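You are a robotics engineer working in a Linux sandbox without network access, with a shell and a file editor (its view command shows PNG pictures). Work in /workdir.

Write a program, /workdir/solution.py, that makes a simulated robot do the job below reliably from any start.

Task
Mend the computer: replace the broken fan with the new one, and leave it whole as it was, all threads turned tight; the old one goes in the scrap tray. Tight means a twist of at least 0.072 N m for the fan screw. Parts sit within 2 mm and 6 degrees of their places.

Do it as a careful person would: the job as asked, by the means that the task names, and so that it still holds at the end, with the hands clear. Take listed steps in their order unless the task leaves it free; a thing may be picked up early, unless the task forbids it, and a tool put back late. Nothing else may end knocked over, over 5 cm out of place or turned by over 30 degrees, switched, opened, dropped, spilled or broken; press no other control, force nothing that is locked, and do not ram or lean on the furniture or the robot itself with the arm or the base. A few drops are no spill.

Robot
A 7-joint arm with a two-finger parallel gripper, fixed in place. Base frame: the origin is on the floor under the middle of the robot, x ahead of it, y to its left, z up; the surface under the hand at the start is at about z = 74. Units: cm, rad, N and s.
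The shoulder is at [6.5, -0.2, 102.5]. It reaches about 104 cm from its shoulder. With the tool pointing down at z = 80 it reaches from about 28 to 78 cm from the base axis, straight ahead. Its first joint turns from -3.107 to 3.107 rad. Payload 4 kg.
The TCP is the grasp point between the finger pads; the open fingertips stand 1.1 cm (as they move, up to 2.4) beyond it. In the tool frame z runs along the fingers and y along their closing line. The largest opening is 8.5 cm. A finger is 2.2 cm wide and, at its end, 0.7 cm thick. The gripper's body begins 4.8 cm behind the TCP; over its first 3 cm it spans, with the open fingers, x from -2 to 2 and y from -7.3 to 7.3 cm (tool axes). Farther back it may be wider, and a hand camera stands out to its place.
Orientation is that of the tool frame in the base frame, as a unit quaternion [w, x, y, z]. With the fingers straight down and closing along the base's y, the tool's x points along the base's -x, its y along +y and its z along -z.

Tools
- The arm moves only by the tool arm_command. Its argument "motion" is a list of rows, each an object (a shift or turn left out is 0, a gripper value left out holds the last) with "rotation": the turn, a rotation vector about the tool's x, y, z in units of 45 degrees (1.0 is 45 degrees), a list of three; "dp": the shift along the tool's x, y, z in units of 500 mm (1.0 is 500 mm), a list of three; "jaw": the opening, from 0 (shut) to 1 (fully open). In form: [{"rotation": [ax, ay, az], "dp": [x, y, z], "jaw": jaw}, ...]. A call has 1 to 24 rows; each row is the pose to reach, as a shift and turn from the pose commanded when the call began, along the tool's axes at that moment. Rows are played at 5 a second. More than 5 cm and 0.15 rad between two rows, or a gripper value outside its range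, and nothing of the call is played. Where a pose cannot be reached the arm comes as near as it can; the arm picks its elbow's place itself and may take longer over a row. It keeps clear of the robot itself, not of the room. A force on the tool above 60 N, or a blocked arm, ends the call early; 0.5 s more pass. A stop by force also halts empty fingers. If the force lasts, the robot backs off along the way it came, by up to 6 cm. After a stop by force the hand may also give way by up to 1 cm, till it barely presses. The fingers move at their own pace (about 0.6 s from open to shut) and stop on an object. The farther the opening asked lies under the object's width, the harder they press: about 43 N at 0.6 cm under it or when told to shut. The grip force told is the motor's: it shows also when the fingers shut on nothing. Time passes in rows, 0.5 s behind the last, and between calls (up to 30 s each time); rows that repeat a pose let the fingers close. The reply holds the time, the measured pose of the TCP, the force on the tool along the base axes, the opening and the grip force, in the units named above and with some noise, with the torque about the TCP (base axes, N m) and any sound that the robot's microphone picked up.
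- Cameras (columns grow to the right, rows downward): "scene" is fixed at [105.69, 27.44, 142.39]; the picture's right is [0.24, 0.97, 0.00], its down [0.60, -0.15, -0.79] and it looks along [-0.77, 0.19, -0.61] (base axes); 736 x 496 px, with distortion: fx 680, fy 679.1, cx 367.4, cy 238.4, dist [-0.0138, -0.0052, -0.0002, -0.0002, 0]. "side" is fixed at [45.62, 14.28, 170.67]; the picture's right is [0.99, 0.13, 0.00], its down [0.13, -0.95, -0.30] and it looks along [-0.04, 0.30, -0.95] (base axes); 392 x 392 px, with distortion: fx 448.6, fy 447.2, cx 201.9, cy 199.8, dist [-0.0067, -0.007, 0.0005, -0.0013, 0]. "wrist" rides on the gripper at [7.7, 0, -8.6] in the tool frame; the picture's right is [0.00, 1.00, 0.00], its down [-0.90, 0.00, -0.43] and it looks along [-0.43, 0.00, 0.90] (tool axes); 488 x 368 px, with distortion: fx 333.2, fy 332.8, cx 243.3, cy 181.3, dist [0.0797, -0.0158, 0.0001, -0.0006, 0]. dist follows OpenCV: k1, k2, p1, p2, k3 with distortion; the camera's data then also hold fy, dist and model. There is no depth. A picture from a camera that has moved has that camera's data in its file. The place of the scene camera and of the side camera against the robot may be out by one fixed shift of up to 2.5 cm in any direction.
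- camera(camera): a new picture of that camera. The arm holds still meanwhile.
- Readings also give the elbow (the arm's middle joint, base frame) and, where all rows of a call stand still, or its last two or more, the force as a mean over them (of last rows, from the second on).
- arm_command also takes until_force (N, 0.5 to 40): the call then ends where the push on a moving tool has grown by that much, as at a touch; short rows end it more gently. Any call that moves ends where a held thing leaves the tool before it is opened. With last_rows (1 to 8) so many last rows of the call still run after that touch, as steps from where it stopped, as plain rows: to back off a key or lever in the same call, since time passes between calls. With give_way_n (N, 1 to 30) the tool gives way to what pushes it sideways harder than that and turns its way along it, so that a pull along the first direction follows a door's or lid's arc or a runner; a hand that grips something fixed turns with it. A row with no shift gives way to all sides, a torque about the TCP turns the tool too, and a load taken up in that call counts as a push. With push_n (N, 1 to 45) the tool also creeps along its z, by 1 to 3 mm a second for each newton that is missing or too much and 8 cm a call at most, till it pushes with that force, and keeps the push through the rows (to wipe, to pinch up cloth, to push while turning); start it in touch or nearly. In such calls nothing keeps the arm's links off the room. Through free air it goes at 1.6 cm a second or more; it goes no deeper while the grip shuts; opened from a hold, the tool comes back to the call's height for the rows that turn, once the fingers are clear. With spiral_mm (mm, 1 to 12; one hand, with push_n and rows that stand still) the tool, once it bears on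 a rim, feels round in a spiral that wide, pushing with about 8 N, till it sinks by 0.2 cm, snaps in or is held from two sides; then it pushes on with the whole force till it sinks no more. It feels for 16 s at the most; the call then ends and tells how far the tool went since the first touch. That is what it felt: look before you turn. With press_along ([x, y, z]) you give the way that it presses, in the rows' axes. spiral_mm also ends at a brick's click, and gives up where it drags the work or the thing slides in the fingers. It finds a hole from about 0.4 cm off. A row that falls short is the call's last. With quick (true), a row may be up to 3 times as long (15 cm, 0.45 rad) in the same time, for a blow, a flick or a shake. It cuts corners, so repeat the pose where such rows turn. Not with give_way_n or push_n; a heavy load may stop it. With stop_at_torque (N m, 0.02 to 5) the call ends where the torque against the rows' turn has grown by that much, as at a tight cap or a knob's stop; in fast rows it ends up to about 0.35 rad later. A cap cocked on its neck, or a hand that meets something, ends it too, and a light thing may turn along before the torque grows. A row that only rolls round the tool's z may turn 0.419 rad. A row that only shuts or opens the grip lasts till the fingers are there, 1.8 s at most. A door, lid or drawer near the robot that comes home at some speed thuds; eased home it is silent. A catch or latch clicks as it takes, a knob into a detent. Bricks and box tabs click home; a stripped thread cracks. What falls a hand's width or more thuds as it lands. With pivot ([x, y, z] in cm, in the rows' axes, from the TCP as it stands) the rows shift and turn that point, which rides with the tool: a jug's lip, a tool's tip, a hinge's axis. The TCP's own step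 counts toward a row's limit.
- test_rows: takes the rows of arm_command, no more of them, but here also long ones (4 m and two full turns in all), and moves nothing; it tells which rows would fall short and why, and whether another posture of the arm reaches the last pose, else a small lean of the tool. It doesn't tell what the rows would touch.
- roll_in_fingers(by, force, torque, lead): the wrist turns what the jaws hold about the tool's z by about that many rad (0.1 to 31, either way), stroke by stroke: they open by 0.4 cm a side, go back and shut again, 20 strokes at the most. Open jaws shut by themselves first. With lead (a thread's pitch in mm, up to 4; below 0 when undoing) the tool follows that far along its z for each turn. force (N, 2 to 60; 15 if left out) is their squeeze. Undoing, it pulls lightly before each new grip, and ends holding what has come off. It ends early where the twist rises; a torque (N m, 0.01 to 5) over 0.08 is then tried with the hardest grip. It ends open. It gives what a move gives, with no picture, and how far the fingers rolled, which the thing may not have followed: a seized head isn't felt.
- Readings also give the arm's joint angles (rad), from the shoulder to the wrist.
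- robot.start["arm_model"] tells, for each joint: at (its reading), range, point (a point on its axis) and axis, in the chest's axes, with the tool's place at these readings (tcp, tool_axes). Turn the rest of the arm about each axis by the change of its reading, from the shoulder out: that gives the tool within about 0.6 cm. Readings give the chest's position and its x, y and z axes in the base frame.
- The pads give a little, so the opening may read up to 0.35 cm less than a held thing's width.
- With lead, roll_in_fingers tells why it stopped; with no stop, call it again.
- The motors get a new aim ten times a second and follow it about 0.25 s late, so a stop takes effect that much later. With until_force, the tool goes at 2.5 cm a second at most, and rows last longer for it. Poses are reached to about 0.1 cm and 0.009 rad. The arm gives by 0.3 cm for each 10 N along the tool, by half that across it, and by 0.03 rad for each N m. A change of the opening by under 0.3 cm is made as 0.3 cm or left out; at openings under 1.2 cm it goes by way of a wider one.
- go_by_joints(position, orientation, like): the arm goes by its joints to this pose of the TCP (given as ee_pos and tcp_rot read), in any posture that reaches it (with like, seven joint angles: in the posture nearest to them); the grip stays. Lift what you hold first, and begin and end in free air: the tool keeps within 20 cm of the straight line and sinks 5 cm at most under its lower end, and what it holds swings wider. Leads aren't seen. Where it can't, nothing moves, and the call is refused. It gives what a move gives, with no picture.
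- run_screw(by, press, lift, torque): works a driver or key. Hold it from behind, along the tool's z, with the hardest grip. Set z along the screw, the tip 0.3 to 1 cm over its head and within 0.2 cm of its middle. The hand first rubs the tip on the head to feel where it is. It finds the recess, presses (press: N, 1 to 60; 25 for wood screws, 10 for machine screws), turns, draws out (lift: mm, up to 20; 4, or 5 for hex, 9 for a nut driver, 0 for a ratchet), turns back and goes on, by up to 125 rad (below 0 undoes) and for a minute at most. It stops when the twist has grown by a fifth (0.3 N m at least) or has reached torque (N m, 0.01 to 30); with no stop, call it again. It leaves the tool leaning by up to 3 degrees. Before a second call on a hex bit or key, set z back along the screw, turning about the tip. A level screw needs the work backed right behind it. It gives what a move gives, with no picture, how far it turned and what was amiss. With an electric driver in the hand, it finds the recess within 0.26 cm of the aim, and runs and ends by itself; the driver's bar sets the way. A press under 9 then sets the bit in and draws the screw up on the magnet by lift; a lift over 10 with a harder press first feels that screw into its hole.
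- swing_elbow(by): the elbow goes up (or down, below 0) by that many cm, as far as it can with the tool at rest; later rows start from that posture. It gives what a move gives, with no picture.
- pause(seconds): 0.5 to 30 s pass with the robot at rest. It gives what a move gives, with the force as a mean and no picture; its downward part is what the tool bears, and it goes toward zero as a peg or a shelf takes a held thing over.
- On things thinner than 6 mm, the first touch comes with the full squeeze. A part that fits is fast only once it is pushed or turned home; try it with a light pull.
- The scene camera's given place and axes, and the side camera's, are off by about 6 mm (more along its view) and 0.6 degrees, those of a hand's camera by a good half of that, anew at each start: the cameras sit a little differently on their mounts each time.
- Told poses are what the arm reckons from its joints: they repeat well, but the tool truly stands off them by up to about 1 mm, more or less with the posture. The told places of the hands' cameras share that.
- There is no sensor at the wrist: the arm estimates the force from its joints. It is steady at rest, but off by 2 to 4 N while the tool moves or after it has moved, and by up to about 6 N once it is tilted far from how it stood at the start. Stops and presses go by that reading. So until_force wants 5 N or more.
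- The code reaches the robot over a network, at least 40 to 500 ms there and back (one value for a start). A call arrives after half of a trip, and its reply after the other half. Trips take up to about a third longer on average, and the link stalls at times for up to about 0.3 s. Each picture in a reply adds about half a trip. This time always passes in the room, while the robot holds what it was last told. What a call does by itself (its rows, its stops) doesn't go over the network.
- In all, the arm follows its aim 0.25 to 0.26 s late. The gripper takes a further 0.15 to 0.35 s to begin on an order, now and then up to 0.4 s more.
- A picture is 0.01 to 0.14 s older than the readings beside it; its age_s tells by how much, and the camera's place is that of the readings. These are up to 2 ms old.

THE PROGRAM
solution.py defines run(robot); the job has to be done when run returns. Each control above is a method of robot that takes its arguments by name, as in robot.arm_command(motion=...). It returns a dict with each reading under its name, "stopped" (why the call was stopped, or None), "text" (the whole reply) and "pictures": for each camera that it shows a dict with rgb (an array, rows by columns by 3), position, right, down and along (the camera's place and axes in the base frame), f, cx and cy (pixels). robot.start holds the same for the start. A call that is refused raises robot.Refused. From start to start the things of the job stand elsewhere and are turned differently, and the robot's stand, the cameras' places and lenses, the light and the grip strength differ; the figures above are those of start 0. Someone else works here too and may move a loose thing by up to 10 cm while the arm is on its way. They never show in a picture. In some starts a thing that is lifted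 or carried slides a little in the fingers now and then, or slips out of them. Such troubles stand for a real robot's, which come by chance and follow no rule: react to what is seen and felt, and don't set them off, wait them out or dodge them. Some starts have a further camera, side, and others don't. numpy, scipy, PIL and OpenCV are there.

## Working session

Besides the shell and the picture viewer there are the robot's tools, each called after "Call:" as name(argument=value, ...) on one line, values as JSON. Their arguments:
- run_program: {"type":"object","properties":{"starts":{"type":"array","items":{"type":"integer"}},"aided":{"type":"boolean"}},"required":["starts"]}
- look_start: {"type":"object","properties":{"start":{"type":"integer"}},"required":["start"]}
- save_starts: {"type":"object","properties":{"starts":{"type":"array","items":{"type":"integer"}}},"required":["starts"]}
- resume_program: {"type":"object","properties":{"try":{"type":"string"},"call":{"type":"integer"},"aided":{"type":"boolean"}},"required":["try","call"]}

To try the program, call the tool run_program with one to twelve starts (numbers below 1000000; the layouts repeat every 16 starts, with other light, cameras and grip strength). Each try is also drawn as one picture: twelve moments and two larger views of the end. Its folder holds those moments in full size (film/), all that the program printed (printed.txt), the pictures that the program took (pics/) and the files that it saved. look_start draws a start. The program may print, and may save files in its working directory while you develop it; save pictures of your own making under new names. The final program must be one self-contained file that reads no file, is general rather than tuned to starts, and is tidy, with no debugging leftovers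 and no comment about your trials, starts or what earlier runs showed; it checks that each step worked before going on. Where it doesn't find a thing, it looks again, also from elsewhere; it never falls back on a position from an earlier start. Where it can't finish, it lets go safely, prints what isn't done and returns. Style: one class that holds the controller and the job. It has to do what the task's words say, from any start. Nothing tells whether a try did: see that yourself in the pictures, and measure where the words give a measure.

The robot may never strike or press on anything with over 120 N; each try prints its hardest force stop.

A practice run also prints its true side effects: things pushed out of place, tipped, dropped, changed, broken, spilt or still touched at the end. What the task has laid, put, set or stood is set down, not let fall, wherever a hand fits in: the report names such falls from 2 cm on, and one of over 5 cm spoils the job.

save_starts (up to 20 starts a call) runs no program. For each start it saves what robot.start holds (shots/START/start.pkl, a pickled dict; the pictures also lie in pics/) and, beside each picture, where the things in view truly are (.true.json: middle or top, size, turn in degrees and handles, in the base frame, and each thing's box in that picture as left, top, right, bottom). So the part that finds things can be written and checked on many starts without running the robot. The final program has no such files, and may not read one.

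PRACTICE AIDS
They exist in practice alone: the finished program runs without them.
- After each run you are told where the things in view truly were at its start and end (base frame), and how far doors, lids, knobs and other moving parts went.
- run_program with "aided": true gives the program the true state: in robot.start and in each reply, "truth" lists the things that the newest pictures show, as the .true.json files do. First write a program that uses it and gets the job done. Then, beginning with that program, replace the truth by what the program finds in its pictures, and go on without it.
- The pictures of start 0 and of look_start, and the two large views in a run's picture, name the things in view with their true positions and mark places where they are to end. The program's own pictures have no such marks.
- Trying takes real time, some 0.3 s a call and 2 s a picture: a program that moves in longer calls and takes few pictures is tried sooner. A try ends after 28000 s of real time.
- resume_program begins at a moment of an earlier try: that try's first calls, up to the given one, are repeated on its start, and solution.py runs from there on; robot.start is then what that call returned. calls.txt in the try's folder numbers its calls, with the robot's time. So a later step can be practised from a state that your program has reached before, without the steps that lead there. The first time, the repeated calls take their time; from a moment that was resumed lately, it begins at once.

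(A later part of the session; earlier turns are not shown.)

```bash
cd /workdir && wc -l src/*.py dev/harness.py && cat src/job.py
```

```text
  614 src/job.py
  301 src/vision.py
   47 dev/harness.py
  962 total


# ---------------------------------------------------------------- the hand

DOWN = frame(turn=(0, np.pi, 0))
FIRST_JOINT = np.array([6.0, 0.0])
FULL_GAP, PART_GAP, SCREW_GAP = 8.5, 7.4, 1.7
HOVER, OVERLOOK = 13.0, 30.0
UPRIGHT_REACH = 71.0
USUAL_TWIST = -1.9
CAMERA_BODY = block([5, 7.5, 10], [-4.5, -1.5, 1.5, 4.5], [-7.2])


def tips(gap):
    """How far the fingertips stand beyond the TCP at this opening."""
    return np.sqrt(5.715 ** 2 - (gap / 2 - 0.55) ** 2) - 3.28


def hand_bodies(gap):
    """Points on the fingers and their links, in the tool frame."""
    bodies = []
    for side in (-1, 1):
        across = side * (gap / 2 + np.array([0, 0.35, 0.7]))
        bodies.append(block(np.linspace(-1.1, 1.1, 5), across, np.linspace(tips(gap), -2, 4)))
        bodies.append(np.vstack([block([-1.3, 1.3], side * (gap / 2 + np.array([0, 1.4])), [-1.5]),
                                 block([-2, 2], [side * gap / 2, side * 7.3], [-4.8])]))
    return bodies


def bearing(pose):
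    return float(np.arctan2(*(pose[:2, 3] - FIRST_JOINT)[::-1]))


def stretch(pose):
    return float(length(pose[:2, 3] - FIRST_JOINT))


def within(pose, near, far):
    """The pose, shifted along its bearing into this range of distances from the first joint."""
    return level(*(pose[:2, 3] - FIRST_JOINT) * (np.clip(stretch(pose), near, far) / stretch(pose) - 1)) @ pose


def twist_of(tool):
    """The last joint's angle at this pose of the tool, with the elbow up."""
    return wrapped(np.pi + yaw_of(tool) - bearing(tool))


def upright(pose, z, twist):
    """The tool pointing down over a pose, with its last joint at this angle."""
    return level(*pose[:2, 3], z, twist + bearing(pose) - np.pi) @ DOWN


def path(start, goal, step):
    """Poses along a straight line, turning the way that the last joint allows."""
    spin = twist_of(goal) + bearing(goal) - twist_of(start) - bearing(start)
    lean = turn_of(level(yaw=-spin) @ goal @ inverse(start))
    shift = goal[:3, 3] - start[:3, 3]
    count = int(max(length(shift) / step, (abs(spin) + length(lean)) / 0.12)) + 1
    poses = []
    for share in np.arange(1, count + 1) / count:
        poses.append(level(yaw=spin * share) @ frame(turn=lean * share) @ start)
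        poses[-1][:3, 3] = start[:3, 3] + shift * share
    return poses


class FanSwap:
    """Drives the robot through the job. A step that cannot be done raises RuntimeError."""

    def __init__(self, robot):
        self.robot = robot
        self.reading = robot.start
        self.aim = self.tool()
        self.view = None
        self.mount = np.eye(4)
        self.table = 74.0
        self.camera_shifts = {camera: np.zeros(2) for camera in sorted(robot.start['pictures']) if camera != 'wrist'}
        self.shapes = {'computer': COMPUTER, 'tray': TRAY, 'stack': STACK, 'guard': GUARD,
                       'old fan': FAN, 'new fan': FAN}
        self.places = {}
        self.home = None
        self.seated_heads = {}
        self.failed_poses = []
        self.held = None
        self.in_hand = None

    # ------------------------------------------------------------ moving

    def tool(self):
        w, x, y, z = self.reading['tcp_rot']
        return frame(self.reading['ee_pos'], Rotation.from_quat([x, y, z, w]).as_rotvec())

    def gap(self):
        return self.reading['finger_gap']

    def note(self, reply, aim):
        """Takes in a reply. True if the call ran to its end and lost nothing."""
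        self.reading = reply
        whole = not reply['stopped'] and 'out of reach' not in reply['text']
        self.aim = aim if whole else self.tool()
        if self.held and (abs(self.gap() - WIDTH) > 0.4 or 'left the tool' in reply['text']):
            print(f'The {self.held} slipped out of the fingers.')
            self.release()
            return False
        return whole

    def play(self, poses, gap=None, **options):
        rows = []
        for pose in poses:
            step = inverse(self.aim) @ pose
            rows.append({'dp': (step[:3, 3] / 50).tolist(), 'rotation': (turn_of(step) / (np.pi / 4)).tolist()})
        if gap is not None:
            rows[0]['jaw'] = gap / FULL_GAP
        return self.note(self.robot.arm_command(motion=rows, **options), poses[-1])

    def move(self, *goals, step=2.0, gap=None, **options):
        """Straight lines through the goals. True if the last one was reached."""
        poses = [pose for start, goal in zip((self.aim,) + goals, goals) for pose in path(start, goal, step)]
        return all(self.play(poses[first:first + 24], gap, **options) for first in range(0, len(poses), 24))

    def grip(self, gap):
        self.play([self.aim] * 2, gap)

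    def release(self):
        self.places[self.held] = self.tool() @ self.in_hand
        self.held = None
        self.grip(PART_GAP)

    def roll(self, angle, gap):
        """Sets the opening, then turns the tool about its own axis."""
        rows = [{'rotation': [0, 0, angle * share / (np.pi / 4)], 'jaw': gap / FULL_GAP}
                for share in np.r_[0, np.linspace(0, 1, 9)]]
        return self.note(self.robot.arm_command(motion=rows), self.aim @ level(yaw=angle))

    def touch(self, depth):
        """Goes down slowly by that much at most. True if it met something."""
        goal = raised(self.aim, -depth)
        ran_out = self.move(goal, step=max(0.12, depth / 23.5), until_force=6)
        reached = at_height(goal, self.tool()[2, 3])
        if ran_out:
            self.move(reached)
        self.aim = reached
        return reached[2, 3] > goal[2, 3] + 0.2

    def rise(self):
        """Backs the hand off along its axis and up into free air."""
        if self.aim[2, 3] < self.table + HOVER - 0.5:
            back = self.aim @ level(z=-2.5)
            self.move(back, at_height(back, self.table + HOVER), step=1.2)

    def travel(self, goal):
        """Goes to a pose through free air, with the elbow put up first. True if it got there."""
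        self.rise()
        self.reading = self.robot.swing_elbow(by=20)
        return self.move(goal, step=2.5)

    def hover(self, pose, twist):
        """Takes the hand over a thing, square to it, with its last joint near this angle."""
        flat = level(*pose[:2, 3], self.table + HOVER, yaw_of(pose))
        wanted = upright(pose, 0, np.clip(twist, USUAL_TWIST, -USUAL_TWIST)) @ DOWN
        goal = within(facing_like(flat, wanted) @ DOWN, 0, UPRIGHT_REACH)
        if np.abs(goal - self.aim).max() > 0.05:
            self.travel(goal)
        if not self.held and self.gap() < PART_GAP - 0.4:
            self.grip(PART_GAP)

    def overlook(self, pose, twist):
        """Takes the hand high up, to where its camera looks down at a place."""
        goal = upright(pose, self.table + OVERLOOK, twist)
        goal = within(goal @ level(x=8), 30, 58)
        self.travel(upright(goal, goal[2, 3], twist))

    # ------------------------------------------------------------ seeing

    def picture(self, camera='wrist'):
        return self.robot.camera(camera=camera)['pictures'][camera]

    def look(self):
        self.view = make_view(self.picture(), self.mount)

    def past_hand(self):
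        """The last view, less what the fingers and the thing in them hide."""
        bodies = hand_bodies(self.gap())
        if self.held:
            bodies.append(apply(self.in_hand, np.vstack([CORNERS, CORNERS - [0, 0, HEIGHTS[self.held]]])))
        return without(self.view, [apply(self.tool(), body) for body in bodies])

    def spot(self, name, view, planes, reach, free=FLAT, least=0.5):
        """The pose of a thing whose top lies about in one of the planes, near its origin, or None."""
        shape, found = self.shapes[name], []
        for plane in planes:
            grain = length(plane[:3, 3] - view['pose'][:3, 3]) / view['f'] * (1.8 if len(planes) < 20 else 3.2)
            found += sweep(view, shape, plane, reach, grain)
        best = None
        for _, pose in sorted(found, key=lambda item: -item[0])[:3 + int(np.sqrt(len(planes)))]:
            pose = fit(view, shape, pose, free)
            share = support(view, shape, pose)
            if share > least and looks_like(name, view, pose):
                best, least = facing_like(pose, planes[0]), share
        return best

    def rests_of(self, name):
        """The heights at which the top of a thing lies when it stands level."""
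        grounds = [0.0] if name in ('computer', 'tray') else [0.0, TRAY_FLOOR, CASE_HEIGHT]
        if name == 'guard':
            grounds += [ground + FAN_HEIGHT for ground in grounds]
        return self.table + HEIGHTS[name] + np.array(grounds)

    def leaning_planes(self, near):
        """The planes facing the camera in which the top of a part may lie that fell near a place."""
        middle = np.r_[near[:2, 3], self.table + CASE_HEIGHT]
        sight = self.view['pose'][:3, 3] - middle
        planes = []
        for tilt in np.arange(0.25, 1.6, 0.25):
            for heading in np.linspace(0, 2 * np.pi, int(24 * np.sin(tilt)) + 1, endpoint=False):
                plane = frame(middle, (tilt * np.cos(heading), tilt * np.sin(heading), 0))
                if plane[:3, 2] @ sight > 0.45 * length(sight):
                    planes += [plane @ level(z=offset) for offset in np.arange(-4.5, 6.1, 1.5)]
        return planes

    def recognise(self, name, near):
        """Takes a picture and seeks a thing in it: as it was, then level elsewhere, then leaning."""
        self.look()
        view, rests = self.past_hand(), self.rests_of(name)
        free = FLAT if len(rests) == 1 and self.home is not None else FREE
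        pose = self.spot(name, view, [near], 4, free)
        if pose is None:
            levels = [level(*near[:2, 3], z) for z in np.arange(rests.min(), rests.max() + 1)]
            pose = self.spot(name, view, levels, 0.7 * (view['pose'][2, 3] - self.table), free)
        if pose is None and len(rests) > 1:
            pose = self.spot(name, view, self.leaning_planes(near), 10, free)
        if pose is None or not self.table < pose[2, 3] < self.table + HOVER - 2:
            return None
        rest = rests[np.argmin(np.abs(rests - pose[2, 3]))]
        if self.home is not None and tilt_of(pose) < 0.05 and abs(pose[2, 3] - rest) < 0.2:
            pose = fit(view, self.shapes[name], level(*pose[:2, 3], rest, yaw_of(pose)), FLAT, (2, 1.5))
        pose = facing_like(pose, near)
        if name in ('stack', 'guard') and shine(view, pose @ level(yaw=QUARTER)) > 1.1 * shine(view, pose):
            pose = pose @ level(yaw=QUARTER)
        return pose

    def guesses(self, name, camera, picture):
        """Where a fixed camera's picture suggests that a thing is, the likeliest place first."""
        view = make_view(picture)
        view['pose'][:2, 3] += self.camera_shifts[camera]
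        eye, along = view['pose'][:3, 3], view['pose'][:3, 2]
        middle = eye + along * (self.table - eye[2]) / along[2]
        found = sweep(view, self.shapes[name], level(*middle[:2], self.rests_of(name)[0]), 50, 0.2, count=6)
        return [pose for _, pose in found if looks_like(name, view, pose) and 20 < stretch(pose) < 85]

    def search(self, name):
        """Finds a thing that is not where it was thought to be, looking from elsewhere."""
        last = self.places.get(name, self.places.get('computer', self.aim))
        if name in self.places and not self.held:
            for twist in (-USUAL_TWIST, 0.0):
                self.hover(last, twist)
                pose = self.recognise(name, last)
                if pose is not None:
                    return pose
        for twist in (-2.2, 2.2, 0.0):
            for camera in [None, *self.camera_shifts]:
                for place in self.guesses(name, camera, self.picture(camera))[:2] if camera else [last]:
                    self.overlook(place, twist)
                    pose = self.recognise(name, at_height(place, self.rests_of(name)[0]))
                    if pose is not None:
                        return pose
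        raise RuntimeError(f'the {name} was not found')

    def remember(self, name, pose):
        """Keeps a thing's place. A computer that someone has moved belongs where it now stands."""
        if name == 'computer' and self.home is not None and apart(pose, self.places[name]) > 3:
            self.home = pose
        self.places[name] = pose

    def find(self, name):
        """Hovers over a thing and measures its pose."""
        for _ in range(6):
            guess, pose = self.places.get(name), None
            if guess is not None:
                faced = wrapped(np.arctan2(guess[1, 2], guess[0, 2]) - bearing(guess))
                self.hover(guess, faced if tilt_of(guess) > 0.4 else USUAL_TWIST)
                pose = self.recognise(name, guess)
            self.remember(name, self.search(name) if pose is None else pose)
            if pose is not None and apart(pose, guess) < 2.0:
                return pose
        raise RuntimeError(f'the {name} was not seen clearly')

    def survey(self):
        """Finds the computer and its screws, trues the cameras on it and takes in the other things."""
        scene = self.robot.start['pictures']['scene']
        first = self.guesses('computer', 'scene', scene)[:1]
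        for guess in first:
            self.overlook(guess, -2.2)
            seen = self.recognise('computer', guess)
            if seen is not None:
                self.places['computer'] = seen
        computer = self.find('computer')
        shots, poses = [], []
        for twist in (-2.3, -0.8, 0.8, 2.3):
            self.travel(upright(self.aim, self.aim[2, 3], twist))
            shot = self.picture()
            pose = self.spot('computer', make_view(shot), [computer], 3, FREE)
            if pose is not None:
                shots.append(shot)
                poses.append(pose)
        if len(shots) < 3:
            raise RuntimeError('the computer was not seen clearly')
        _, computer = calibrate(shots, COMPUTER, poses, np.mean([pose[2, 3] for pose in poses]))
        above = upright(computer, computer[2, 3] + STACK_HEIGHT + tips(SCREW_GAP) + 1.2, twist_of(self.aim))
        self.move(within(above, 0, UPRIGHT_REACH), gap=SCREW_GAP)
        if not self.touch(2.8):
            raise RuntimeError('the guard was not felt')
        self.table = self.tool()[2, 3] - tips(SCREW_GAP) - STACK_HEIGHT - CASE_HEIGHT
        self.mount, computer = calibrate(shots, COMPUTER, poses, self.table + CASE_HEIGHT)
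        self.home = self.places['computer'] = max(
            computer, computer @ level(yaw=QUARTER),
            key=lambda pose: sum(shine(make_view(shot, self.mount), raised(pose, STACK_HEIGHT)) for shot in shots))
        self.shapes['computer'] = LID
        if first and apart(first[0], self.home) < 6:
            self.camera_shifts['scene'] = self.home[:2, 3] - first[0][:2, 3]
        for name in ('tray', 'new fan'):
            for guess in self.guesses(name, 'scene', scene)[:1]:
                self.places[name] = guess

    # ------------------------------------------------------------ screws

    def screw_place(self, side):
        return self.places['computer'] @ level(side * HOLE, side * HOLE, STACK_HEIGHT)

    def feel_head(self, side, way):
        """Feels how high a screw's head stands over the guard, and leaves the open fingers round it."""
        self.find('computer')
        far = stretch(self.screw_place(side)) - UPRIGHT_REACH
        if far > 0:
            computer = self.places['computer']
            self.slide_computer(within(computer, 0, stretch(computer) - far - 0.8))
        screw = self.screw_place(side)
        top, twist = screw[2, 3] + tips(0), way * QUARTER
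        if not self.travel(upright(screw, top + 2.9, twist)):
            raise RuntimeError('a screw is out of reach')
        self.grip(0)
        felt = self.touch(3.8)
        head = self.tool()[2, 3] - tips(0)
        self.move(upright(screw, self.tool()[2, 3] + 0.4, twist), step=0.3)
        self.grip(SCREW_GAP)
        if not (felt and self.touch(self.aim[2, 3] - top + 0.9)):
            raise RuntimeError('the guard was not felt')
        guard = self.tool()[2, 3] - tips(SCREW_GAP)
        self.move(upright(screw, self.tool()[2, 3] - 0.02, twist))
        return head - guard

    def strokes(self, count, way):
        """Gives a screw half turns, clockwise for way 1. True if the head stayed in the grip."""
        for _ in range(count):
            if not self.roll(way * np.pi, 0) or abs(self.gap() - HEAD_WIDTH) > 0.15:
                self.grip(SCREW_GAP)
                return False
            if not self.roll(-way * np.pi, SCREW_GAP):
                return False
        return True

    def turn_screws(self, way):
        """Turns both screws until their heads stand free (way -1) or are down (way 1), then some more.

        On a head that is down the fingers slip, at a twist beyond the one asked for."""
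        for side in (-1, 1):
            for _ in range(8):
                height = self.feel_head(side, way)
                risen = height - self.seated_heads.setdefault(side, height)
                left = risen if way > 0 else THREAD_DEPTH - risen
                there = left < 0.08
                count = (8 if way > 0 else 4) if there else int(min(left, THREAD_DEPTH) / (PITCH / 2)) + 1
                if self.strokes(count, way) and there:
                    break
            else:
                raise RuntimeError('a screw does not ' + ('go home' if way > 0 else 'come free'))

    # ------------------------------------------------------------ carrying

    def clearance(self, points, name):
        """How far these points stay from the table and from what stands on it, but for the named part."""
        computer = self.places['computer']
        boxes = [(computer, 6.5, 6.5)]
        boxes += [(computer @ level(side * HOLE, -side * HOLE, PIN_HEIGHT), 0.4, 0.4) for side in (-1, 1)]
        if 'tray' in self.places:
            boxes += [(self.places['tray'] @ level(yaw=k * QUARTER) @ level(x=5.5), 0.3, 5.8) for k in range(4)]
        if 'new fan' in self.places and name != 'new fan':
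            boxes.append((self.places['new fan'], WIDTH / 2, WIDTH / 2))
        gaps = [points[:, 2].min() - self.table]
        for pose, *half in boxes:
            local = apply(inverse(pose), points)
            gaps.append(np.c_[np.abs(local[:, :2]) - half, local[:, 2]].max(1).min())
        return min(gaps)

    def fitness(self, tool, name):
        """How well a pose suits the hand: clear, nearly upright, not leaning outward, not tried in vain."""
        twist = twist_of(tool)
        outward = stretch(tool @ level(z=-1)) - stretch(tool)
        failures = sum(np.abs(tool - failed).max() < 0.25 for failed in self.failed_poses)
        room = self.clearance(apply(tool, np.vstack(hand_bodies(PART_GAP) + [CAMERA_BODY])), name)
        return (12 * min(room, 0.5) - 0.5 * abs(twist - USUAL_TWIST) - 30 * (abs(twist) > 2.8)
                - 6 * max(0.0, tilt_of(tool) - 0.45) - 2 * outward - 2 * failures)

    def grasp_of(self, name, pose):
        """The best pose of the hand for gripping a part by two opposite sides."""
        deepest = HEIGHTS[name] - (0.05 if name == 'guard' else 0.2)
        options = []
        for k, lean, aside, less in product(range(4), (0, 0.35, 0.7, 1.05), (0, -1.4, 1.4), (0, 0.35)):
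            tip = pose @ level(yaw=k * QUARTER) @ level(aside, 0, 1.1 * np.sin(lean) + less - deepest) @ DOWN
            tool = tip @ frame(turn=(0, lean, 0)) @ level(z=-tips(WIDTH))
            options.append((self.fitness(tool, name) - 3 * lean - abs(aside) - 5 * less, tool))
        return max(options, key=lambda option: option[0])[1]

    def take(self, name):
        """Grips a part where it was last seen. True if it is in the fingers."""
        pose = self.places[name]
        grasp = self.grasp_of(name, pose)
        ready = grasp @ level(z=-3.5)
        over = within(at_height(ready, self.table + HOVER), 0, UPRIGHT_REACH)
        if (np.abs(over - self.aim).max() < 0.3 or self.travel(over)) and self.move(ready, gap=PART_GAP):
            self.look()
            if self.spot(name, self.past_hand(), [pose], 0.3, FREE) is None:
                return False
            if self.move(grasp, step=0.4, until_force=8):
                self.grip(0)
                if abs(self.gap() - WIDTH) < 0.4:
                    self.held, self.in_hand = name, inverse(self.aim) @ pose
                    return True
                self.grip(PART_GAP)
        self.failed_poses.append(grasp)
        return False

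    def see_held(self):
        """Takes a picture and measures the pose of the part in the hand, which may have slid."""
        self.look()
        expected = self.tool() @ self.in_hand
        planes = [raised(expected, -slid) for slid in (0, 0.5, 1, 1.5)]
        pose = self.spot(self.held, self.view, planes, 1.5, FREE)
        if pose is None:
            pose = self.spot(self.held, self.view, planes + self.leaning_planes(expected), 2, FREE, least=0.38)
        if pose is None:
            raise RuntimeError(f'the {self.held} is not seen in the hand')
        self.in_hand = inverse(self.tool()) @ facing_like(pose, expected)
        return self.tool() @ self.in_hand

    def carry(self, *poses, step=2.0):
        """Takes the part in the hand through these poses. True if it got there."""
        return self.move(*[pose @ inverse(self.in_hand) for pose in poses], step=step)

    def reach_down(self):
        """How far the part in the hand reaches below its own top, screws included."""
        return SHANK if self.held in ('stack', 'guard') else FAN_HEIGHT

    def lift(self, top):
        """Draws the part in the hand off its seat and levels it at this height. True if it came free."""
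        part = self.aim @ self.in_hand
        if self.held == 'stack' and apart(part, self.places['computer']) < 0.3:
            if not self.carry(raised(part, 1.2), step=0.3):
                return False
            self.look()
            lid = self.places['computer']
            seen = self.spot('computer', self.past_hand(), [lid, raised(lid, 0.8)], 1, FREE)
            if seen is not None and seen[2, 3] > lid[2, 3] + 0.3:
                if self.carry(part, step=0.2):
                    self.release()
                self.turn_screws(-1)
                return False
        off = part @ level(z=2.4)
        high = at_height(off, max(top + 4 * np.sin(tilt_of(part)), off[2, 3]))
        return self.carry(off, high, level(*off[:2, 3], top, yaw_of(off)), step=0.8)

    def seat(self, name, base):
        """The pose of a part's top when it sits on a base."""
        floor = TRAY_FLOOR - TRAY_HEIGHT if base == 'tray' else 0.0
        stacked = STACK_HEIGHT if (name, base) == ('guard', 'computer') else HEIGHTS[name]
        return self.places[base] @ level(z=floor + stacked)

    def put(self, base):
        """Sets the part in the hand down on a base. True if it came to rest in its place."""
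        name, unhand = self.held, inverse(self.in_hand)
        top = self.table + CASE_HEIGHT + PIN_HEIGHT + 0.9 + self.reach_down()
        quarters = (0, 2) if base == 'computer' and not name.endswith('fan') else range(4)
        turn = max((level(yaw=k * QUARTER) for k in quarters),
                   key=lambda turn: self.fitness(self.seat(name, base) @ turn @ unhand, name) + 2 * (turn[0, 0] == 1))
        if not self.lift(top) or not self.carry(at_height(self.seat(name, base) @ turn, top)):
            return False
        for attempt in range(10):
            part = self.see_held()
            seen = self.spot(base, self.past_hand(), [self.places[base]], 3 if attempt else 12)
            self.remember(base, facing_like(self.search(base), self.places[base]) if seen is None else seen)
            goal = self.seat(name, base) @ turn
            entry = raised(goal, PIN_HEIGHT + 0.3)
            error = length(apply(at_height(goal, part[2, 3]), CORNERS) - apply(part, CORNERS), axis=1).max()
            if seen is None or error > 1.0:
                going = self.carry(at_height(self.aim @ self.in_hand, top), at_height(goal, top))
            elif base != 'tray' and (error > 0.12 or part[2, 3] > entry[2, 3] + 0.4):
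                going = self.move(entry @ inverse(part) @ self.aim, step=0.8)
            else:
                going = self.move(entry @ inverse(part) @ self.aim, step=0.8)
                if going:
                    self.touch(PIN_HEIGHT + 1.2)
                if self.held and self.see_held()[2, 3] < goal[2, 3] + 0.15:
                    self.release()
                    return True
                going = self.held and self.carry(at_height(self.aim @ self.in_hand, entry[2, 3] + 0.2), step=0.5)
            if not going:
                return False
        raise RuntimeError(f'the {name} does not go into place')

    def rests_on(self, name, base):
        """Looks whether a part sits where it should on a base."""
        part = self.find(name)
        seen = self.spot(base, self.past_hand(), [self.places[base]], 2)
        if seen is None:
            return False
        self.places[base] = seen
        off = inverse(self.seat(name, base)) @ part
        centred = length(off[:2, 3]) < 0.15 and abs(wrapped(yaw_of(off), QUARTER)) < 0.05
        return abs(off[2, 3]) < 0.15 and tilt_of(off) < 0.04 and (centred or base == 'tray')

    def parted(self):
        """True if the guard lies too low for the old fan to be under it."""
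        return self.clearance(apply(self.places['stack'], CORNERS - [0, 0, STACK_HEIGHT]), 'stack') < -0.6

    def bring(self, name, base):
        """Takes a part to a base, anew if it slips or does not sit right. A stack that has parted is left."""
        for _ in range(8):
            if not self.held:
                self.find(name)
                if name == 'stack' and self.parted():
                    return
                self.take(name)
            if self.held and self.put(base) and self.rests_on(name, base):
                return
        raise RuntimeError(f'the {name} is not on the {base}')

    def slide_computer(self, goal):
        """Slides the computer over the table by its fan, allowing for the give of the arm."""
        for _ in range(3):
            computer = self.find('computer')
            if apart(computer, goal) < 0.12 and abs(wrapped(yaw_of(computer) - yaw_of(goal))) < 0.02:
                return
            self.places['stack'] = raised(computer, STACK_HEIGHT)
            if not self.take('stack'):
                continue
            end = goal @ inverse(computer) @ self.tool()
            for _ in range(6):
                miss, askew = end[:3, 3] - self.tool()[:3, 3], wrapped(yaw_of(end) - yaw_of(self.tool()))
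                if self.held and (length(miss[:2]) > 0.06 or abs(askew) > 0.01):
                    self.move(nudged(self.aim, FLAT, [*miss[:2], askew]), step=0.15)
            self.move(self.tool())
            if self.held:
                self.places['computer'] = self.tool() @ self.in_hand @ level(z=-STACK_HEIGHT)
                self.release()

    # ------------------------------------------------------------ the job

    def scrap_old_fan(self):
        """Takes old fan and guard to the tray as one stack, which is built up again if it parts on the way."""
        for _ in range(3):
            tray = self.find('tray')
            self.places['stack'] = self.seat('stack', 'computer')
            self.bring('stack', 'tray')
            self.places['guard'] = self.places['stack']
            if not self.parted():
                self.places['old fan'] = raised(self.places['guard'], -GUARD_HEIGHT)
                return
            halfway = (tray[:2, 3] + self.places['computer'][:2, 3]) / 2
            self.places['old fan'] = level(*halfway, self.table + FAN_HEIGHT)
            self.bring('old fan', 'computer')
            self.bring('guard', 'computer')
        raise RuntimeError('the old fan keeps falling out')

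    def fit_new_fan(self):
        self.bring('new fan', 'computer')
        del self.places['new fan']

    def tidy_up(self):
        """Puts the computer back where it stood, as turning the screws shifts it, and looks the work over."""
        self.slide_computer(self.home)
        self.places['guard'] = self.seat('guard', 'computer')
        if not self.rests_on('guard', 'computer'):
            raise RuntimeError('the guard does not sit right')
        if not self.rests_on('old fan', 'tray'):
            self.bring('old fan', 'tray')

    def stand_clear(self):
        """Sets down whatever the hand holds and backs off."""
        if self.held:
            self.touch(self.aim[2, 3] - self.table)
        if self.held:
            self.release()
        self.rise()
        self.move(within(raised(self.aim, 8), 0, UPRIGHT_REACH - 6))

    def mend(self):
        steps = [('find the computer', self.survey),
                 ('undo the screws', lambda: self.turn_screws(-1)),
                 ('put the old fan in the tray', self.scrap_old_fan),
                 ('fit the new fan', self.fit_new_fan),
                 ('fit the guard', lambda: self.bring('guard', 'computer')),
                 ('tighten the screws', lambda: self.turn_screws(1)),
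                 ('look the work over', self.tidy_up)]
        try:
            while steps:
                steps[0][1]()
                steps.pop(0)
            print('The new fan is fitted, its screws are tight and the old one lies in the tray.')
        except (RuntimeError, self.robot.Refused) as trouble:
            print(f'Stopped: {trouble}. Not done: {", ".join(task for task, _ in steps)}.')
        self.stand_clear()


def run(robot):
    FanSwap(robot).mend()
```

```bash
cd /workdir && cat src/vision.py
```

```text
"""Replace the computer's broken fan with the new one.

The fingers undo both screws. The old fan goes into the scrap tray with the guard and the loose
screws still on it, the new fan goes onto the pins, and the guard brings the screws back to be
turned tight. Things are found by laying their known edges over the pictures. Units: cm, rad, N.
"""
from itertools import product

import cv2
import numpy as np
from scipy.optimize import least_squares
from scipy.spatial.transform import Rotation

QUARTER = np.pi / 2
inverse = np.linalg.inv
length = np.linalg.norm


# ---------------------------------------------------------------- poses

def frame(place=(0, 0, 0), turn=(0, 0, 0)):
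    """A 4 x 4 pose from a place and a rotation vector."""
    pose = np.eye(4)
    pose[:3, :3] = Rotation.from_rotvec(turn).as_matrix()
    pose[:3, 3] = place
    return pose


def level(x=0.0, y=0.0, z=0.0, yaw=0.0):
    return frame((x, y, z), (0, 0, yaw))


def raised(pose, by):
    return level(z=by) @ pose


def at_height(pose, z):
    return raised(pose, z - pose[2, 3])


def apply(pose, points):
    return points @ pose[:3, :3].T + pose[:3, 3]


def turn_of(pose):
    return Rotation.from_matrix(pose[:3, :3]).as_rotvec()


def yaw_of(pose):
    return float(np.arctan2(-pose[0, 1], pose[1, 1]))


def tilt_of(pose):
    return float(np.arccos(min(1.0, abs(pose[2, 2]))))


def apart(first, second):
    return float(length(first[:2, 3] - second[:2, 3]))


def wrapped(angle, period=2 * np.pi):
    return (angle + period / 2) % period - period / 2


def facing_like(pose, other, period=QUARTER):
    """The pose of a symmetric thing, turned by whole periods to lie nearest to another pose."""
    return pose @ level(yaw=period * round(yaw_of(inverse(pose) @ other) / period))


# ---------------------------------------------------------------- shapes
# A shape is a table of edge samples round the middle of a thing's top: x, y, z, the edge's
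# normal nx, ny, whether the picture darkens along that normal (-1), brightens (1) or may do
# either (0), and whether the edge is a foot, which shows only from the side that it faces.

def circle(radius, z=0.0, at=(0, 0), brighter=0, count=None):
    angle = np.linspace(0, 2 * np.pi, count or int(12 + 18 * radius), endpoint=False) + 0.1
    normal = np.c_[np.cos(angle), np.sin(angle)]
    return np.c_[at + radius * normal, np.full(len(angle), z), normal, np.tile([brighter, 0], (len(angle), 1))]


def fourfold(side):
    turns = [level(yaw=k * QUARTER)[:2, :2].T for k in range(4)]
    return np.vstack([np.c_[side[:, :2] @ turn, side[:, 2], side[:, 3:5] @ turn, side[:, 5:]] for turn in turns])


def square(half, z=0.0, foot=False, corner=0.2, count=22):
    return fourfold(np.array([[half, y, z, 1, 0, 0, foot] for y in np.linspace(corner - half, half - corner, count)]))


def lifted(shape, by):
    return shape + [0, 0, by, 0, 0, 0, 0]


def block(x, y, z):
    """All points of a grid."""
    return np.array(np.meshgrid(x, y, z), float).reshape(3, -1).T


WIDTH, HOLE = 6.0, 2.45
FAN_HEIGHT, GUARD_HEIGHT, CASE_HEIGHT, PIN_HEIGHT = 1.5, 0.8, 4.4, 2.1
STACK_HEIGHT = FAN_HEIGHT + GUARD_HEIGHT
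TRAY_HEIGHT, TRAY_FLOOR = 2.2, 0.4
SHANK, HEAD_WIDTH, PITCH, THREAD_DEPTH = 2.7, 0.9, 0.08, 0.35

HOLES = fourfold(circle(0.285, at=(HOLE, HOLE), count=10))
RINGS = [circle(radius + 0.077 * side, -0.04, brighter=-side) for radius in (0.6, 1.1, 1.6, 2.1) for side in (-1, 1)]
CROSS = fourfold(np.array([[x, 0.077 * side, -0.12, 0, side, -1, 0]
                           for x in (0.35, 0.85, 1.35, 1.85, 2.3, 2.45, 2.6) for side in (-1, 1)]))
GUARD = np.vstack([square(3.0), square(3.0, -GUARD_HEIGHT, foot=True), circle(2.7), HOLES, CROSS] + RINGS)
FAN = np.vstack([square(3.0), square(3.0, -FAN_HEIGHT, foot=True), circle(2.76), circle(1.21, -0.03), HOLES])
STACK = np.vstack([GUARD, square(3.0, -STACK_HEIGHT, foot=True)])
LID = square(6.5, count=50)
COMPUTER = np.vstack([LID, lifted(STACK, STACK_HEIGHT)])
TRAY = square(5.67, -0.13, corner=1.2, count=30)
CORNERS = block([-3, 3], [-3, 3], [0])
HEIGHTS = {'computer': CASE_HEIGHT, 'tray': TRAY_HEIGHT, 'stack': STACK_HEIGHT, 'guard': GUARD_HEIGHT,
           'old fan': FAN_HEIGHT, 'new fan': FAN_HEIGHT}
FLAT, FREE = (0, 1, 5), (0, 1, 2, 3, 4, 5)


# ---------------------------------------------------------------- pictures

def make_view(picture, mount=np.eye(4)):
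    """A picture with compressed tones, its camera's corrected pose and a mask of what is in plain sight."""
    pose = frame(picture['position'])
    pose[:3, :3] = np.c_[picture['right'], picture['down'], picture['along']]
    tone = np.sqrt(picture['rgb'].astype(np.float32) / 255 + 0.01)
    plain = np.zeros(tone.shape[:2], np.uint8)
    plain[3:-3, 3:-3] = 1
    return dict(picture, tone=cv2.GaussianBlur(tone, (0, 0), 0.6), pose=pose @ mount, plain=plain)


def without(view, bodies):
    """The view less what these convex bodies hide."""
    plain = view['plain'].copy()
    for corners in bodies:
        outline = cv2.convexHull(np.rint(np.clip(project(view, corners), -2000, 2000)).astype(np.int32))
        cv2.fillConvexPoly(plain, outline, 0)
        cv2.polylines(plain, [outline], True, 0, 7)
    return dict(view, plain=plain)


def project(view, points):
    local = apply(inverse(view['pose']), points)
    x, y = np.moveaxis(local[..., :2] / np.maximum(local[..., 2:], 1e-3), -1, 0)
    k1, k2, p1, p2, k3 = view.get('dist', np.zeros(5))
    r2 = np.minimum(x * x + y * y, 2.0)
    radial = 1 + r2 * (k1 + r2 * (k2 + r2 * k3))
    u = x * radial + 2 * p1 * x * y + p2 * (r2 + 2 * x * x)
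    v = y * radial + 2 * p2 * x * y + p1 * (r2 + 2 * y * y)
    return np.stack([view['f'] * u + view['cx'], view.get('fy', view['f']) * v + view['cy']], -1)


def sample(image, pixels):
    pixels = np.clip(pixels, -10, 5000).astype(np.float32)
    return cv2.remap(image, pixels[..., 0], pixels[..., 1], cv2.INTER_LINEAR, borderMode=cv2.BORDER_REPLICATE)


def facing(view, shape, pose):
    """The samples of a shape that face the camera."""
    sight = apply(inverse(pose), view['pose'][:3, 3]) - shape[:, :3]
    return shape[(shape[:, 6] == 0) | (np.sum(sight[:, :2] * shape[:, 3:5], 1) > 0.1 * length(sight, axis=1))]


def find_edges(view, shape, pose, window):
    """For each sample in sight the nearest clear edge: its point, pixel, normal in the picture and weight."""
    shape = facing(view, shape, pose)
    flat = np.zeros(len(shape))
    at = project(view, apply(pose, shape[:, :3]))
    out = project(view, apply(pose, shape[:, :3] + 0.02 * np.c_[shape[:, 3:5], flat])) - at
    along = project(view, apply(pose, shape[:, :3] + 0.02 * np.c_[-shape[:, 4], shape[:, 3], flat])) - at
    along /= length(along, axis=1, keepdims=True) + 1e-9
    normal = along[:, ::-1] * [1, -1]
    normal *= np.sign(np.sum(normal * out, 1))[:, None]
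    steps = np.arange(-window - 1, window + 1.01, 0.5)
    line = at[:, None] + steps[:, None] * normal[:, None]
    profile = sum(sample(view['tone'], line + k * along[:, None]) for k in (-1, 0, 1)) / 3
    slope = profile[:, 2:] - profile[:, :-2]
    strength = np.where(shape[:, 5:6] == 0, np.sqrt(np.mean(slope ** 2, 2)), shape[:, 5:6] * slope.mean(2))
    before, middle, after, steps = strength[:, :-2], strength[:, 1:-1], strength[:, 2:], steps[2:-2]
    clear = ((middle > before) & (middle >= after) & (middle > 0)) * middle / (np.abs(middle) + 0.02)
    best = np.arange(len(shape)), np.argmax(clear * np.exp(-0.5 * (steps / window) ** 2), 1)
    bend = np.minimum(before[best] - 2 * middle[best] + after[best], -1e-6)
    offset = steps[best[1]] + 0.25 * np.clip((before[best] - after[best]) / bend, -1, 1)
    seen = sample(view['plain'], at[None])[0] > 0
    return shape[seen, :3], (at + offset[:, None] * normal)[seen], normal[seen], clear[best][seen]


def misses(view, pose, edges):
    points, pixels, normal, weight = edges
    return weight * np.sum((project(view, apply(pose, points)) - pixels) * normal, 1)


def nudged(pose, free, values):
    """The pose changed in some of x, y, z and the turns about them."""
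    change = np.zeros(6)
    change[list(free)] = values
    moved = frame(change[:3] + pose[:3, 3], change[3:])
    moved[:3, :3] = moved[:3, :3] @ pose[:3, :3]
    return moved


def fit(view, shape, pose, free=FLAT, windows=(5, 3, 2, 1.5)):
    """The pose, near the given one, at which the shape lies on the picture's edges."""
    for window in windows:
        edges = find_edges(view, shape, pose, window)
        if np.sum(edges[3] > 0) < 20:
            break
        found = least_squares(lambda values: misses(view, nudged(pose, free, values), edges), np.zeros(len(free)),
                              loss='cauchy', f_scale=window / 6, x_scale='jac', max_nfev=12)
        pose = nudged(pose, free, found.x)
    return pose


def support(view, shape, pose):
    """The share of the shape's samples in sight that lie on a clear edge."""
    if not len(facing(view, shape, pose)):
        return 0.0
    points, pixels, _, weight = find_edges(view, shape, pose, 2)
    leeway = max(0.8, 0.04 * view['f'] / length(pose[:3, 3] - view['pose'][:3, 3]))
    near = length(project(view, apply(pose, points)) - pixels, axis=1) < leeway
    return float(np.sum(near & (weight > 0.3)) / max(len(points), 0.4 * len(facing(view, shape, pose))))


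def edge_field(view, plane, reach, grain):
    """Edge directions on a plane, as doubled angles whose length saturates with contrast."""
    steps = np.arange(-2 * reach, 2 * reach + 1) * grain / 2
    x, y = np.meshgrid(steps, steps)
    pixels = project(view, apply(plane, np.stack([x, y, 0 * x], -1)))
    top = cv2.GaussianBlur(sample(view['tone'], pixels), (0, 0), 1.0)
    slope = cv2.Sobel(top, -1, 1, 0) / 8 + 1j * cv2.Sobel(top, -1, 0, 1) / 8
    field = sample(view['plain'], pixels) * np.sum(slope ** 2, 2) / (np.sum(np.abs(slope) ** 2, 2) + 3e-4)
    return [cv2.GaussianBlur(part.astype(np.float32), (0, 0), 1.0)[::2, ::2] for part in (field.real, field.imag)]


def sweep(view, shape, plane, reach, grain, count=3, period=QUARTER):
    """The likeliest poses of a shape on a plane, within reach of the plane's origin, as (score, pose)."""
    shape = shape[shape[:, 6] == 0]
    half = int(length(shape[:, :2], axis=1).max() / grain) + 2
    heights = np.round(shape[:, 2] * 2)
    layers = [shape[heights == height] for height in np.unique(heights)]
    fields = [edge_field(view, plane @ level(z=layer[:, 2].mean()), int(reach / grain) + half, grain)
              for layer in layers]
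    yaws = np.linspace(0, period, int(period * half / 1.6) + 1, endpoint=False)
    scores = np.zeros((len(yaws),) + (2 * int(reach / grain) + 1,) * 2, np.float32)
    for score, yaw in zip(scores, yaws):
        for layer, field in zip(layers, fields):
            spot = (layer[:, 0] + 1j * layer[:, 1]) * np.exp(1j * yaw) / grain
            kernel = np.zeros((2 * half + 1,) * 2, np.complex64)
            np.add.at(kernel, (np.rint(spot.imag).astype(int) + half, np.rint(spot.real).astype(int) + half),
                      ((layer[:, 3] + 1j * layer[:, 4]) * np.exp(1j * yaw)) ** 2 / len(shape))
            for image, part in zip(field, (kernel.real, kernel.imag)):
                score += cv2.matchTemplate(image, np.ascontiguousarray(part), cv2.TM_CCORR)
    best, which = scores.max(0), scores.argmax(0)
    found = []
    for _ in range(count):
        row, column = np.unravel_index(np.argmax(best), best.shape)
        x, y = (np.array([column, row]) - len(best) // 2) * grain
        found.append((float(best[row, column]), plane @ level(x, y, 0, yaws[which[row, column]])))
        cv2.circle(best, (int(column), int(row)), int(1.5 / grain), -1.0, -1)
    return found


def colour(view, pose, points):
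    """The mean red, green and blue at those of these points that are in sight."""
    pixels = project(view, apply(pose, points[:, :3]))[None]
    seen = sample(view['plain'], pixels)[0] > 0
    return np.mean(sample(view['rgb'], pixels)[0][seen], 0) + 1.0 if seen.any() else np.ones(3)


def looks_like(name, view, pose):
    """Tells things of like outline apart: the tray is red, the new fan's hub blue, and no fan has rings."""
    if name == 'tray':
        red, green, blue = colour(view, pose, square(5.4, corner=1.2))
        return red > 1.35 * max(green, blue)
    if name.endswith('fan'):
        red, _, blue = colour(view, pose, circle(0.7))
        return (blue > 1.3 * red) == (name == 'new fan') and support(view, np.vstack(RINGS), pose) < 0.6
    return True


def shine(view, guard):
    """How bright a guard is round the two holes on its diagonal; screws there make it brighter."""
    rims = [circle(radius, at=(side * HOLE, side * HOLE)) for radius in (0.38, 0.46) for side in (-1, 1)]
    return colour(view, guard, np.vstack(rims)).sum()


def calibrate(pictures, shape, poses, height):
    """The correction of the wrist camera's mount that makes pictures of one level shape agree."""
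    views = [make_view(picture) for picture in pictures]
    edges = [find_edges(view, shape, pose, 1.5) for view, pose in zip(views, poses)]

    def errors(values):
        mount, pose = frame(values[:3], values[3:6]), level(values[6], values[7], height, values[8])
        found = [misses(dict(view, pose=view['pose'] @ mount), pose, seen) for view, seen in zip(views, edges)]
        return np.concatenate(found + [[1e4 * values[3:6] @ views[0]['pose'][2, :3]]])

    values = np.r_[np.zeros(6), np.mean([pose[:2, 3] for pose in poses], 0), yaw_of(poses[0])]
    values = least_squares(errors, values, x_scale='jac').x
    values = least_squares(errors, values, x_scale='jac', loss='cauchy', f_scale=0.3).x
    return frame(values[:3], values[3:6]), level(values[6], values[7], height, values[8])
```

```bash
cd /workdir && cat dev/build.sh dev/harness.py dev/tortA.py dev/tortB.py dev/brief.sh
```

```text
#!/bin/bash
# build.sh [extra files...] ; 'final' builds without the harness
cd /workdir
if [ "$1" = final ]; then cat src/vision.py src/job.py > solution.py; else cat src/vision.py src/job.py dev/harness.py "$@" > solution.py; fi
python -m py_compile solution.py && wc -l solution.py


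# ======== development harness ========
import time as _time, traceback as _tb
def _ps(p): return None if p is None else '(%.2f %.2f %.2f y%.1f t%.1f)' % (*p[:3, 3], np.degrees(yaw_of(p)), np.degrees(tilt_of(p)))
def _fmt(v):
    if isinstance(v, np.ndarray) and v.shape == (4, 4): return _ps(v)
    if isinstance(v, dict): return 'view'
    if isinstance(v, list): return '[%d:%s]' % (len(v), _fmt(v[0]) if v else '')
    if isinstance(v, tuple): return 'n%d' % len(v)
    if isinstance(v, (float, np.floating)): return '%.3f' % v
    return str(v)
_log = open('log.txt', 'w')
def _say(*a): print(*a, file=_log, flush=True)
_depth = [0]
def _wrap(name):
    f = getattr(FanSwap, name, None)
    if f is None: return
    def g(self, *a, **k):
        head = '%s(%s)' % (name, ', '.join([_fmt(x) for x in a] + ['%s=%s' % (n, _fmt(x)) for n, x in k.items()]))
        if name in _OPEN: _say('%6.1f ' % self.reading['time'] + '  ' * _depth[0] + head + ' {')
        _depth[0] += 1
        try: r = f(self, *a, **k)
        finally: _depth[0] -= 1
        rd = self.reading
        extra = ''
        if name in ('move', 'touch', 'travel', 'roll', 'grip'):
            e = self.tool()[:3, 3] - self.aim[:3, 3]
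            extra = ' p%s e%s F%s gap%.2f/%.0f %s %s' % (rd['ee_pos'], np.round(e, 2), rd['contact_force'], rd['finger_gap'], rd['finger_force'], (rd['stopped'] or '')[:50], [l for l in rd['text'].split('\n') if 'heard' in l or 'out of reach' in l] or '')
        if name == 'travel': extra += ' J%s' % rd['joint angles']
        if name == 'spot' and r is not None: extra = ' sup %.2f' % support(a[1], self.shapes[a[0]], r)
        _say('%6.1f ' % rd['time'] + '  ' * _depth[0] + ('} ' + name if name in _OPEN else head) + ' -> ' + _fmt(r) + extra)
        return r
    setattr(FanSwap, name, g)
_OPEN = 'survey find search turn_screws feel_head strokes take put bring lift rests_on slide_computer tidy_up stand_clear'.split()
for _n in _OPEN + 'move travel roll grip spot grasp_of recognise'.split(): _wrap(_n)
_pic = FanSwap.picture
def _picture(self, camera='wrist'):
    rep = self.robot.camera(camera=camera)
    _say('       ' + '  ' * _depth[0] + 'PIC', camera, ' '.join('%s%s y%s t%s;' % (t['name'].split()[-1][:5] if 'fan' != t['name'].split()[-1] else t['name'][:3], t['centre'], t['yaw'], t['tilt']) for t in rep.get('truth', []) if 'centre' in t and t['name'] in ('fan screw', 'finger guard', 'new fan', 'broken fan', 'mini computer')))
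    return rep['pictures'][camera]
FanSwap.picture = _picture
_run = run
def run(robot):
    try: _run(robot)
    except Exception as e:
        _say(_tb.format_exc()); print('FAILED', repr(e))


# ---- injected slips: each part once, at a height over its seat (A) or along the way (B)
MODE = 'A'
_init = FanSwap.__init__
def _init2(self, robot):
    _init(self, robot)
    self.rng = np.random.default_rng(int(robot.start['pictures']['scene']['rgb'].sum()))
    self.todo = {'stack', 'new fan', 'guard'}
    if MODE != 'A': self.todo = {str(self.rng.choice(sorted(self.todo)))}
FanSwap.__init__ = _init2
def _drop(self, why):
    print('INJECT', self.held, why); _say('INJECT', self.held, why)
    self.todo.discard(self.held)
    self.robot.arm_command(motion=[{'jaw': 6.5 / 8.5}] * 3)
    self.note(self.robot.arm_command(motion=[{'jaw': 0}] * 2), self.aim)
    return False
_lift = FanSwap.lift
def _lift2(self, top):
    if self.held in self.todo and MODE == 'A':
        h = self.rng.uniform(0.8, 4.0)
        self.carry(raised(self.aim @ self.in_hand, h), step=0.8)
        return _drop(self, 'h %.1f' % h)
    return _lift(self, top)
FanSwap.lift = _lift2
_carry = FanSwap.carry
def _carry2(self, *poses, step=2.0):
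    if self.held in self.todo and MODE == 'B' and len(poses) == 1 and step == 2.0:
        way = path(self.aim, poses[0] @ inverse(self.in_hand), 0.5)
        f = self.rng.uniform(0.05, 0.999)
        self.move(way[int(f * len(way))])
        return _drop(self, 'f %.2f' % f)
    return _carry(self, *poses, step=step)
FanSwap.carry = _carry2


# ---- injected slips: each part once, at a height over its seat (A) or along the way (B)
MODE = "B"
_init = FanSwap.__init__
def _init2(self, robot):
    _init(self, robot)
    self.rng = np.random.default_rng(int(robot.start['pictures']['scene']['rgb'].sum()))
    self.todo = {'stack', 'new fan', 'guard'}
    if MODE != 'A': self.todo = {str(self.rng.choice(sorted(self.todo)))}
FanSwap.__init__ = _init2
def _drop(self, why):
    print('INJECT', self.held, why); _say('INJECT', self.held, why)
    self.todo.discard(self.held)
    self.robot.arm_command(motion=[{'jaw': 6.5 / 8.5}] * 3)
    self.note(self.robot.arm_command(motion=[{'jaw': 0}] * 2), self.aim)
    return False
_lift = FanSwap.lift
def _lift2(self, top):
    if self.held in self.todo and MODE == 'A':
        h = self.rng.uniform(0.8, 4.0)
        self.carry(raised(self.aim @ self.in_hand, h), step=0.8)
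        return _drop(self, 'h %.1f' % h)
    return _lift(self, top)
FanSwap.lift = _lift2
_carry = FanSwap.carry
def _carry2(self, *poses, step=2.0):
    if self.held in self.todo and MODE == 'B' and len(poses) == 1 and step == 2.0:
        way = path(self.aim, poses[0] @ inverse(self.in_hand), 0.5)
        f = self.rng.uniform(0.05, 0.999)
        self.move(way[int(f * len(way))])
        return _drop(self, 'f %.2f' % f)
    return _carry(self, *poses, step=step)
FanSwap.carry = _carry2
#!/bin/bash
for d in "$@"; do echo "== $d"; grep -E 'strokes\(|\} feel_head|recognise\(computer|\} (take|put|rests_on|lift|search)' $d/log.txt | sed -E 's/.*recognise\(computer.*-> / /; s/^ *[0-9.]+ +//; s/\} //; s/ +/ /g; s/feel_head -> /h/; s/strokes\(([0-9]+), (-?1)\) \{/s\1/; s/ -> True//; s/ -> /:/' | tr '\n' ' ' | sed -E 's/ 78\.[0-9]+//g; s/ t0\.[0-9]//g; s/ +/ /g'; echo; done
```

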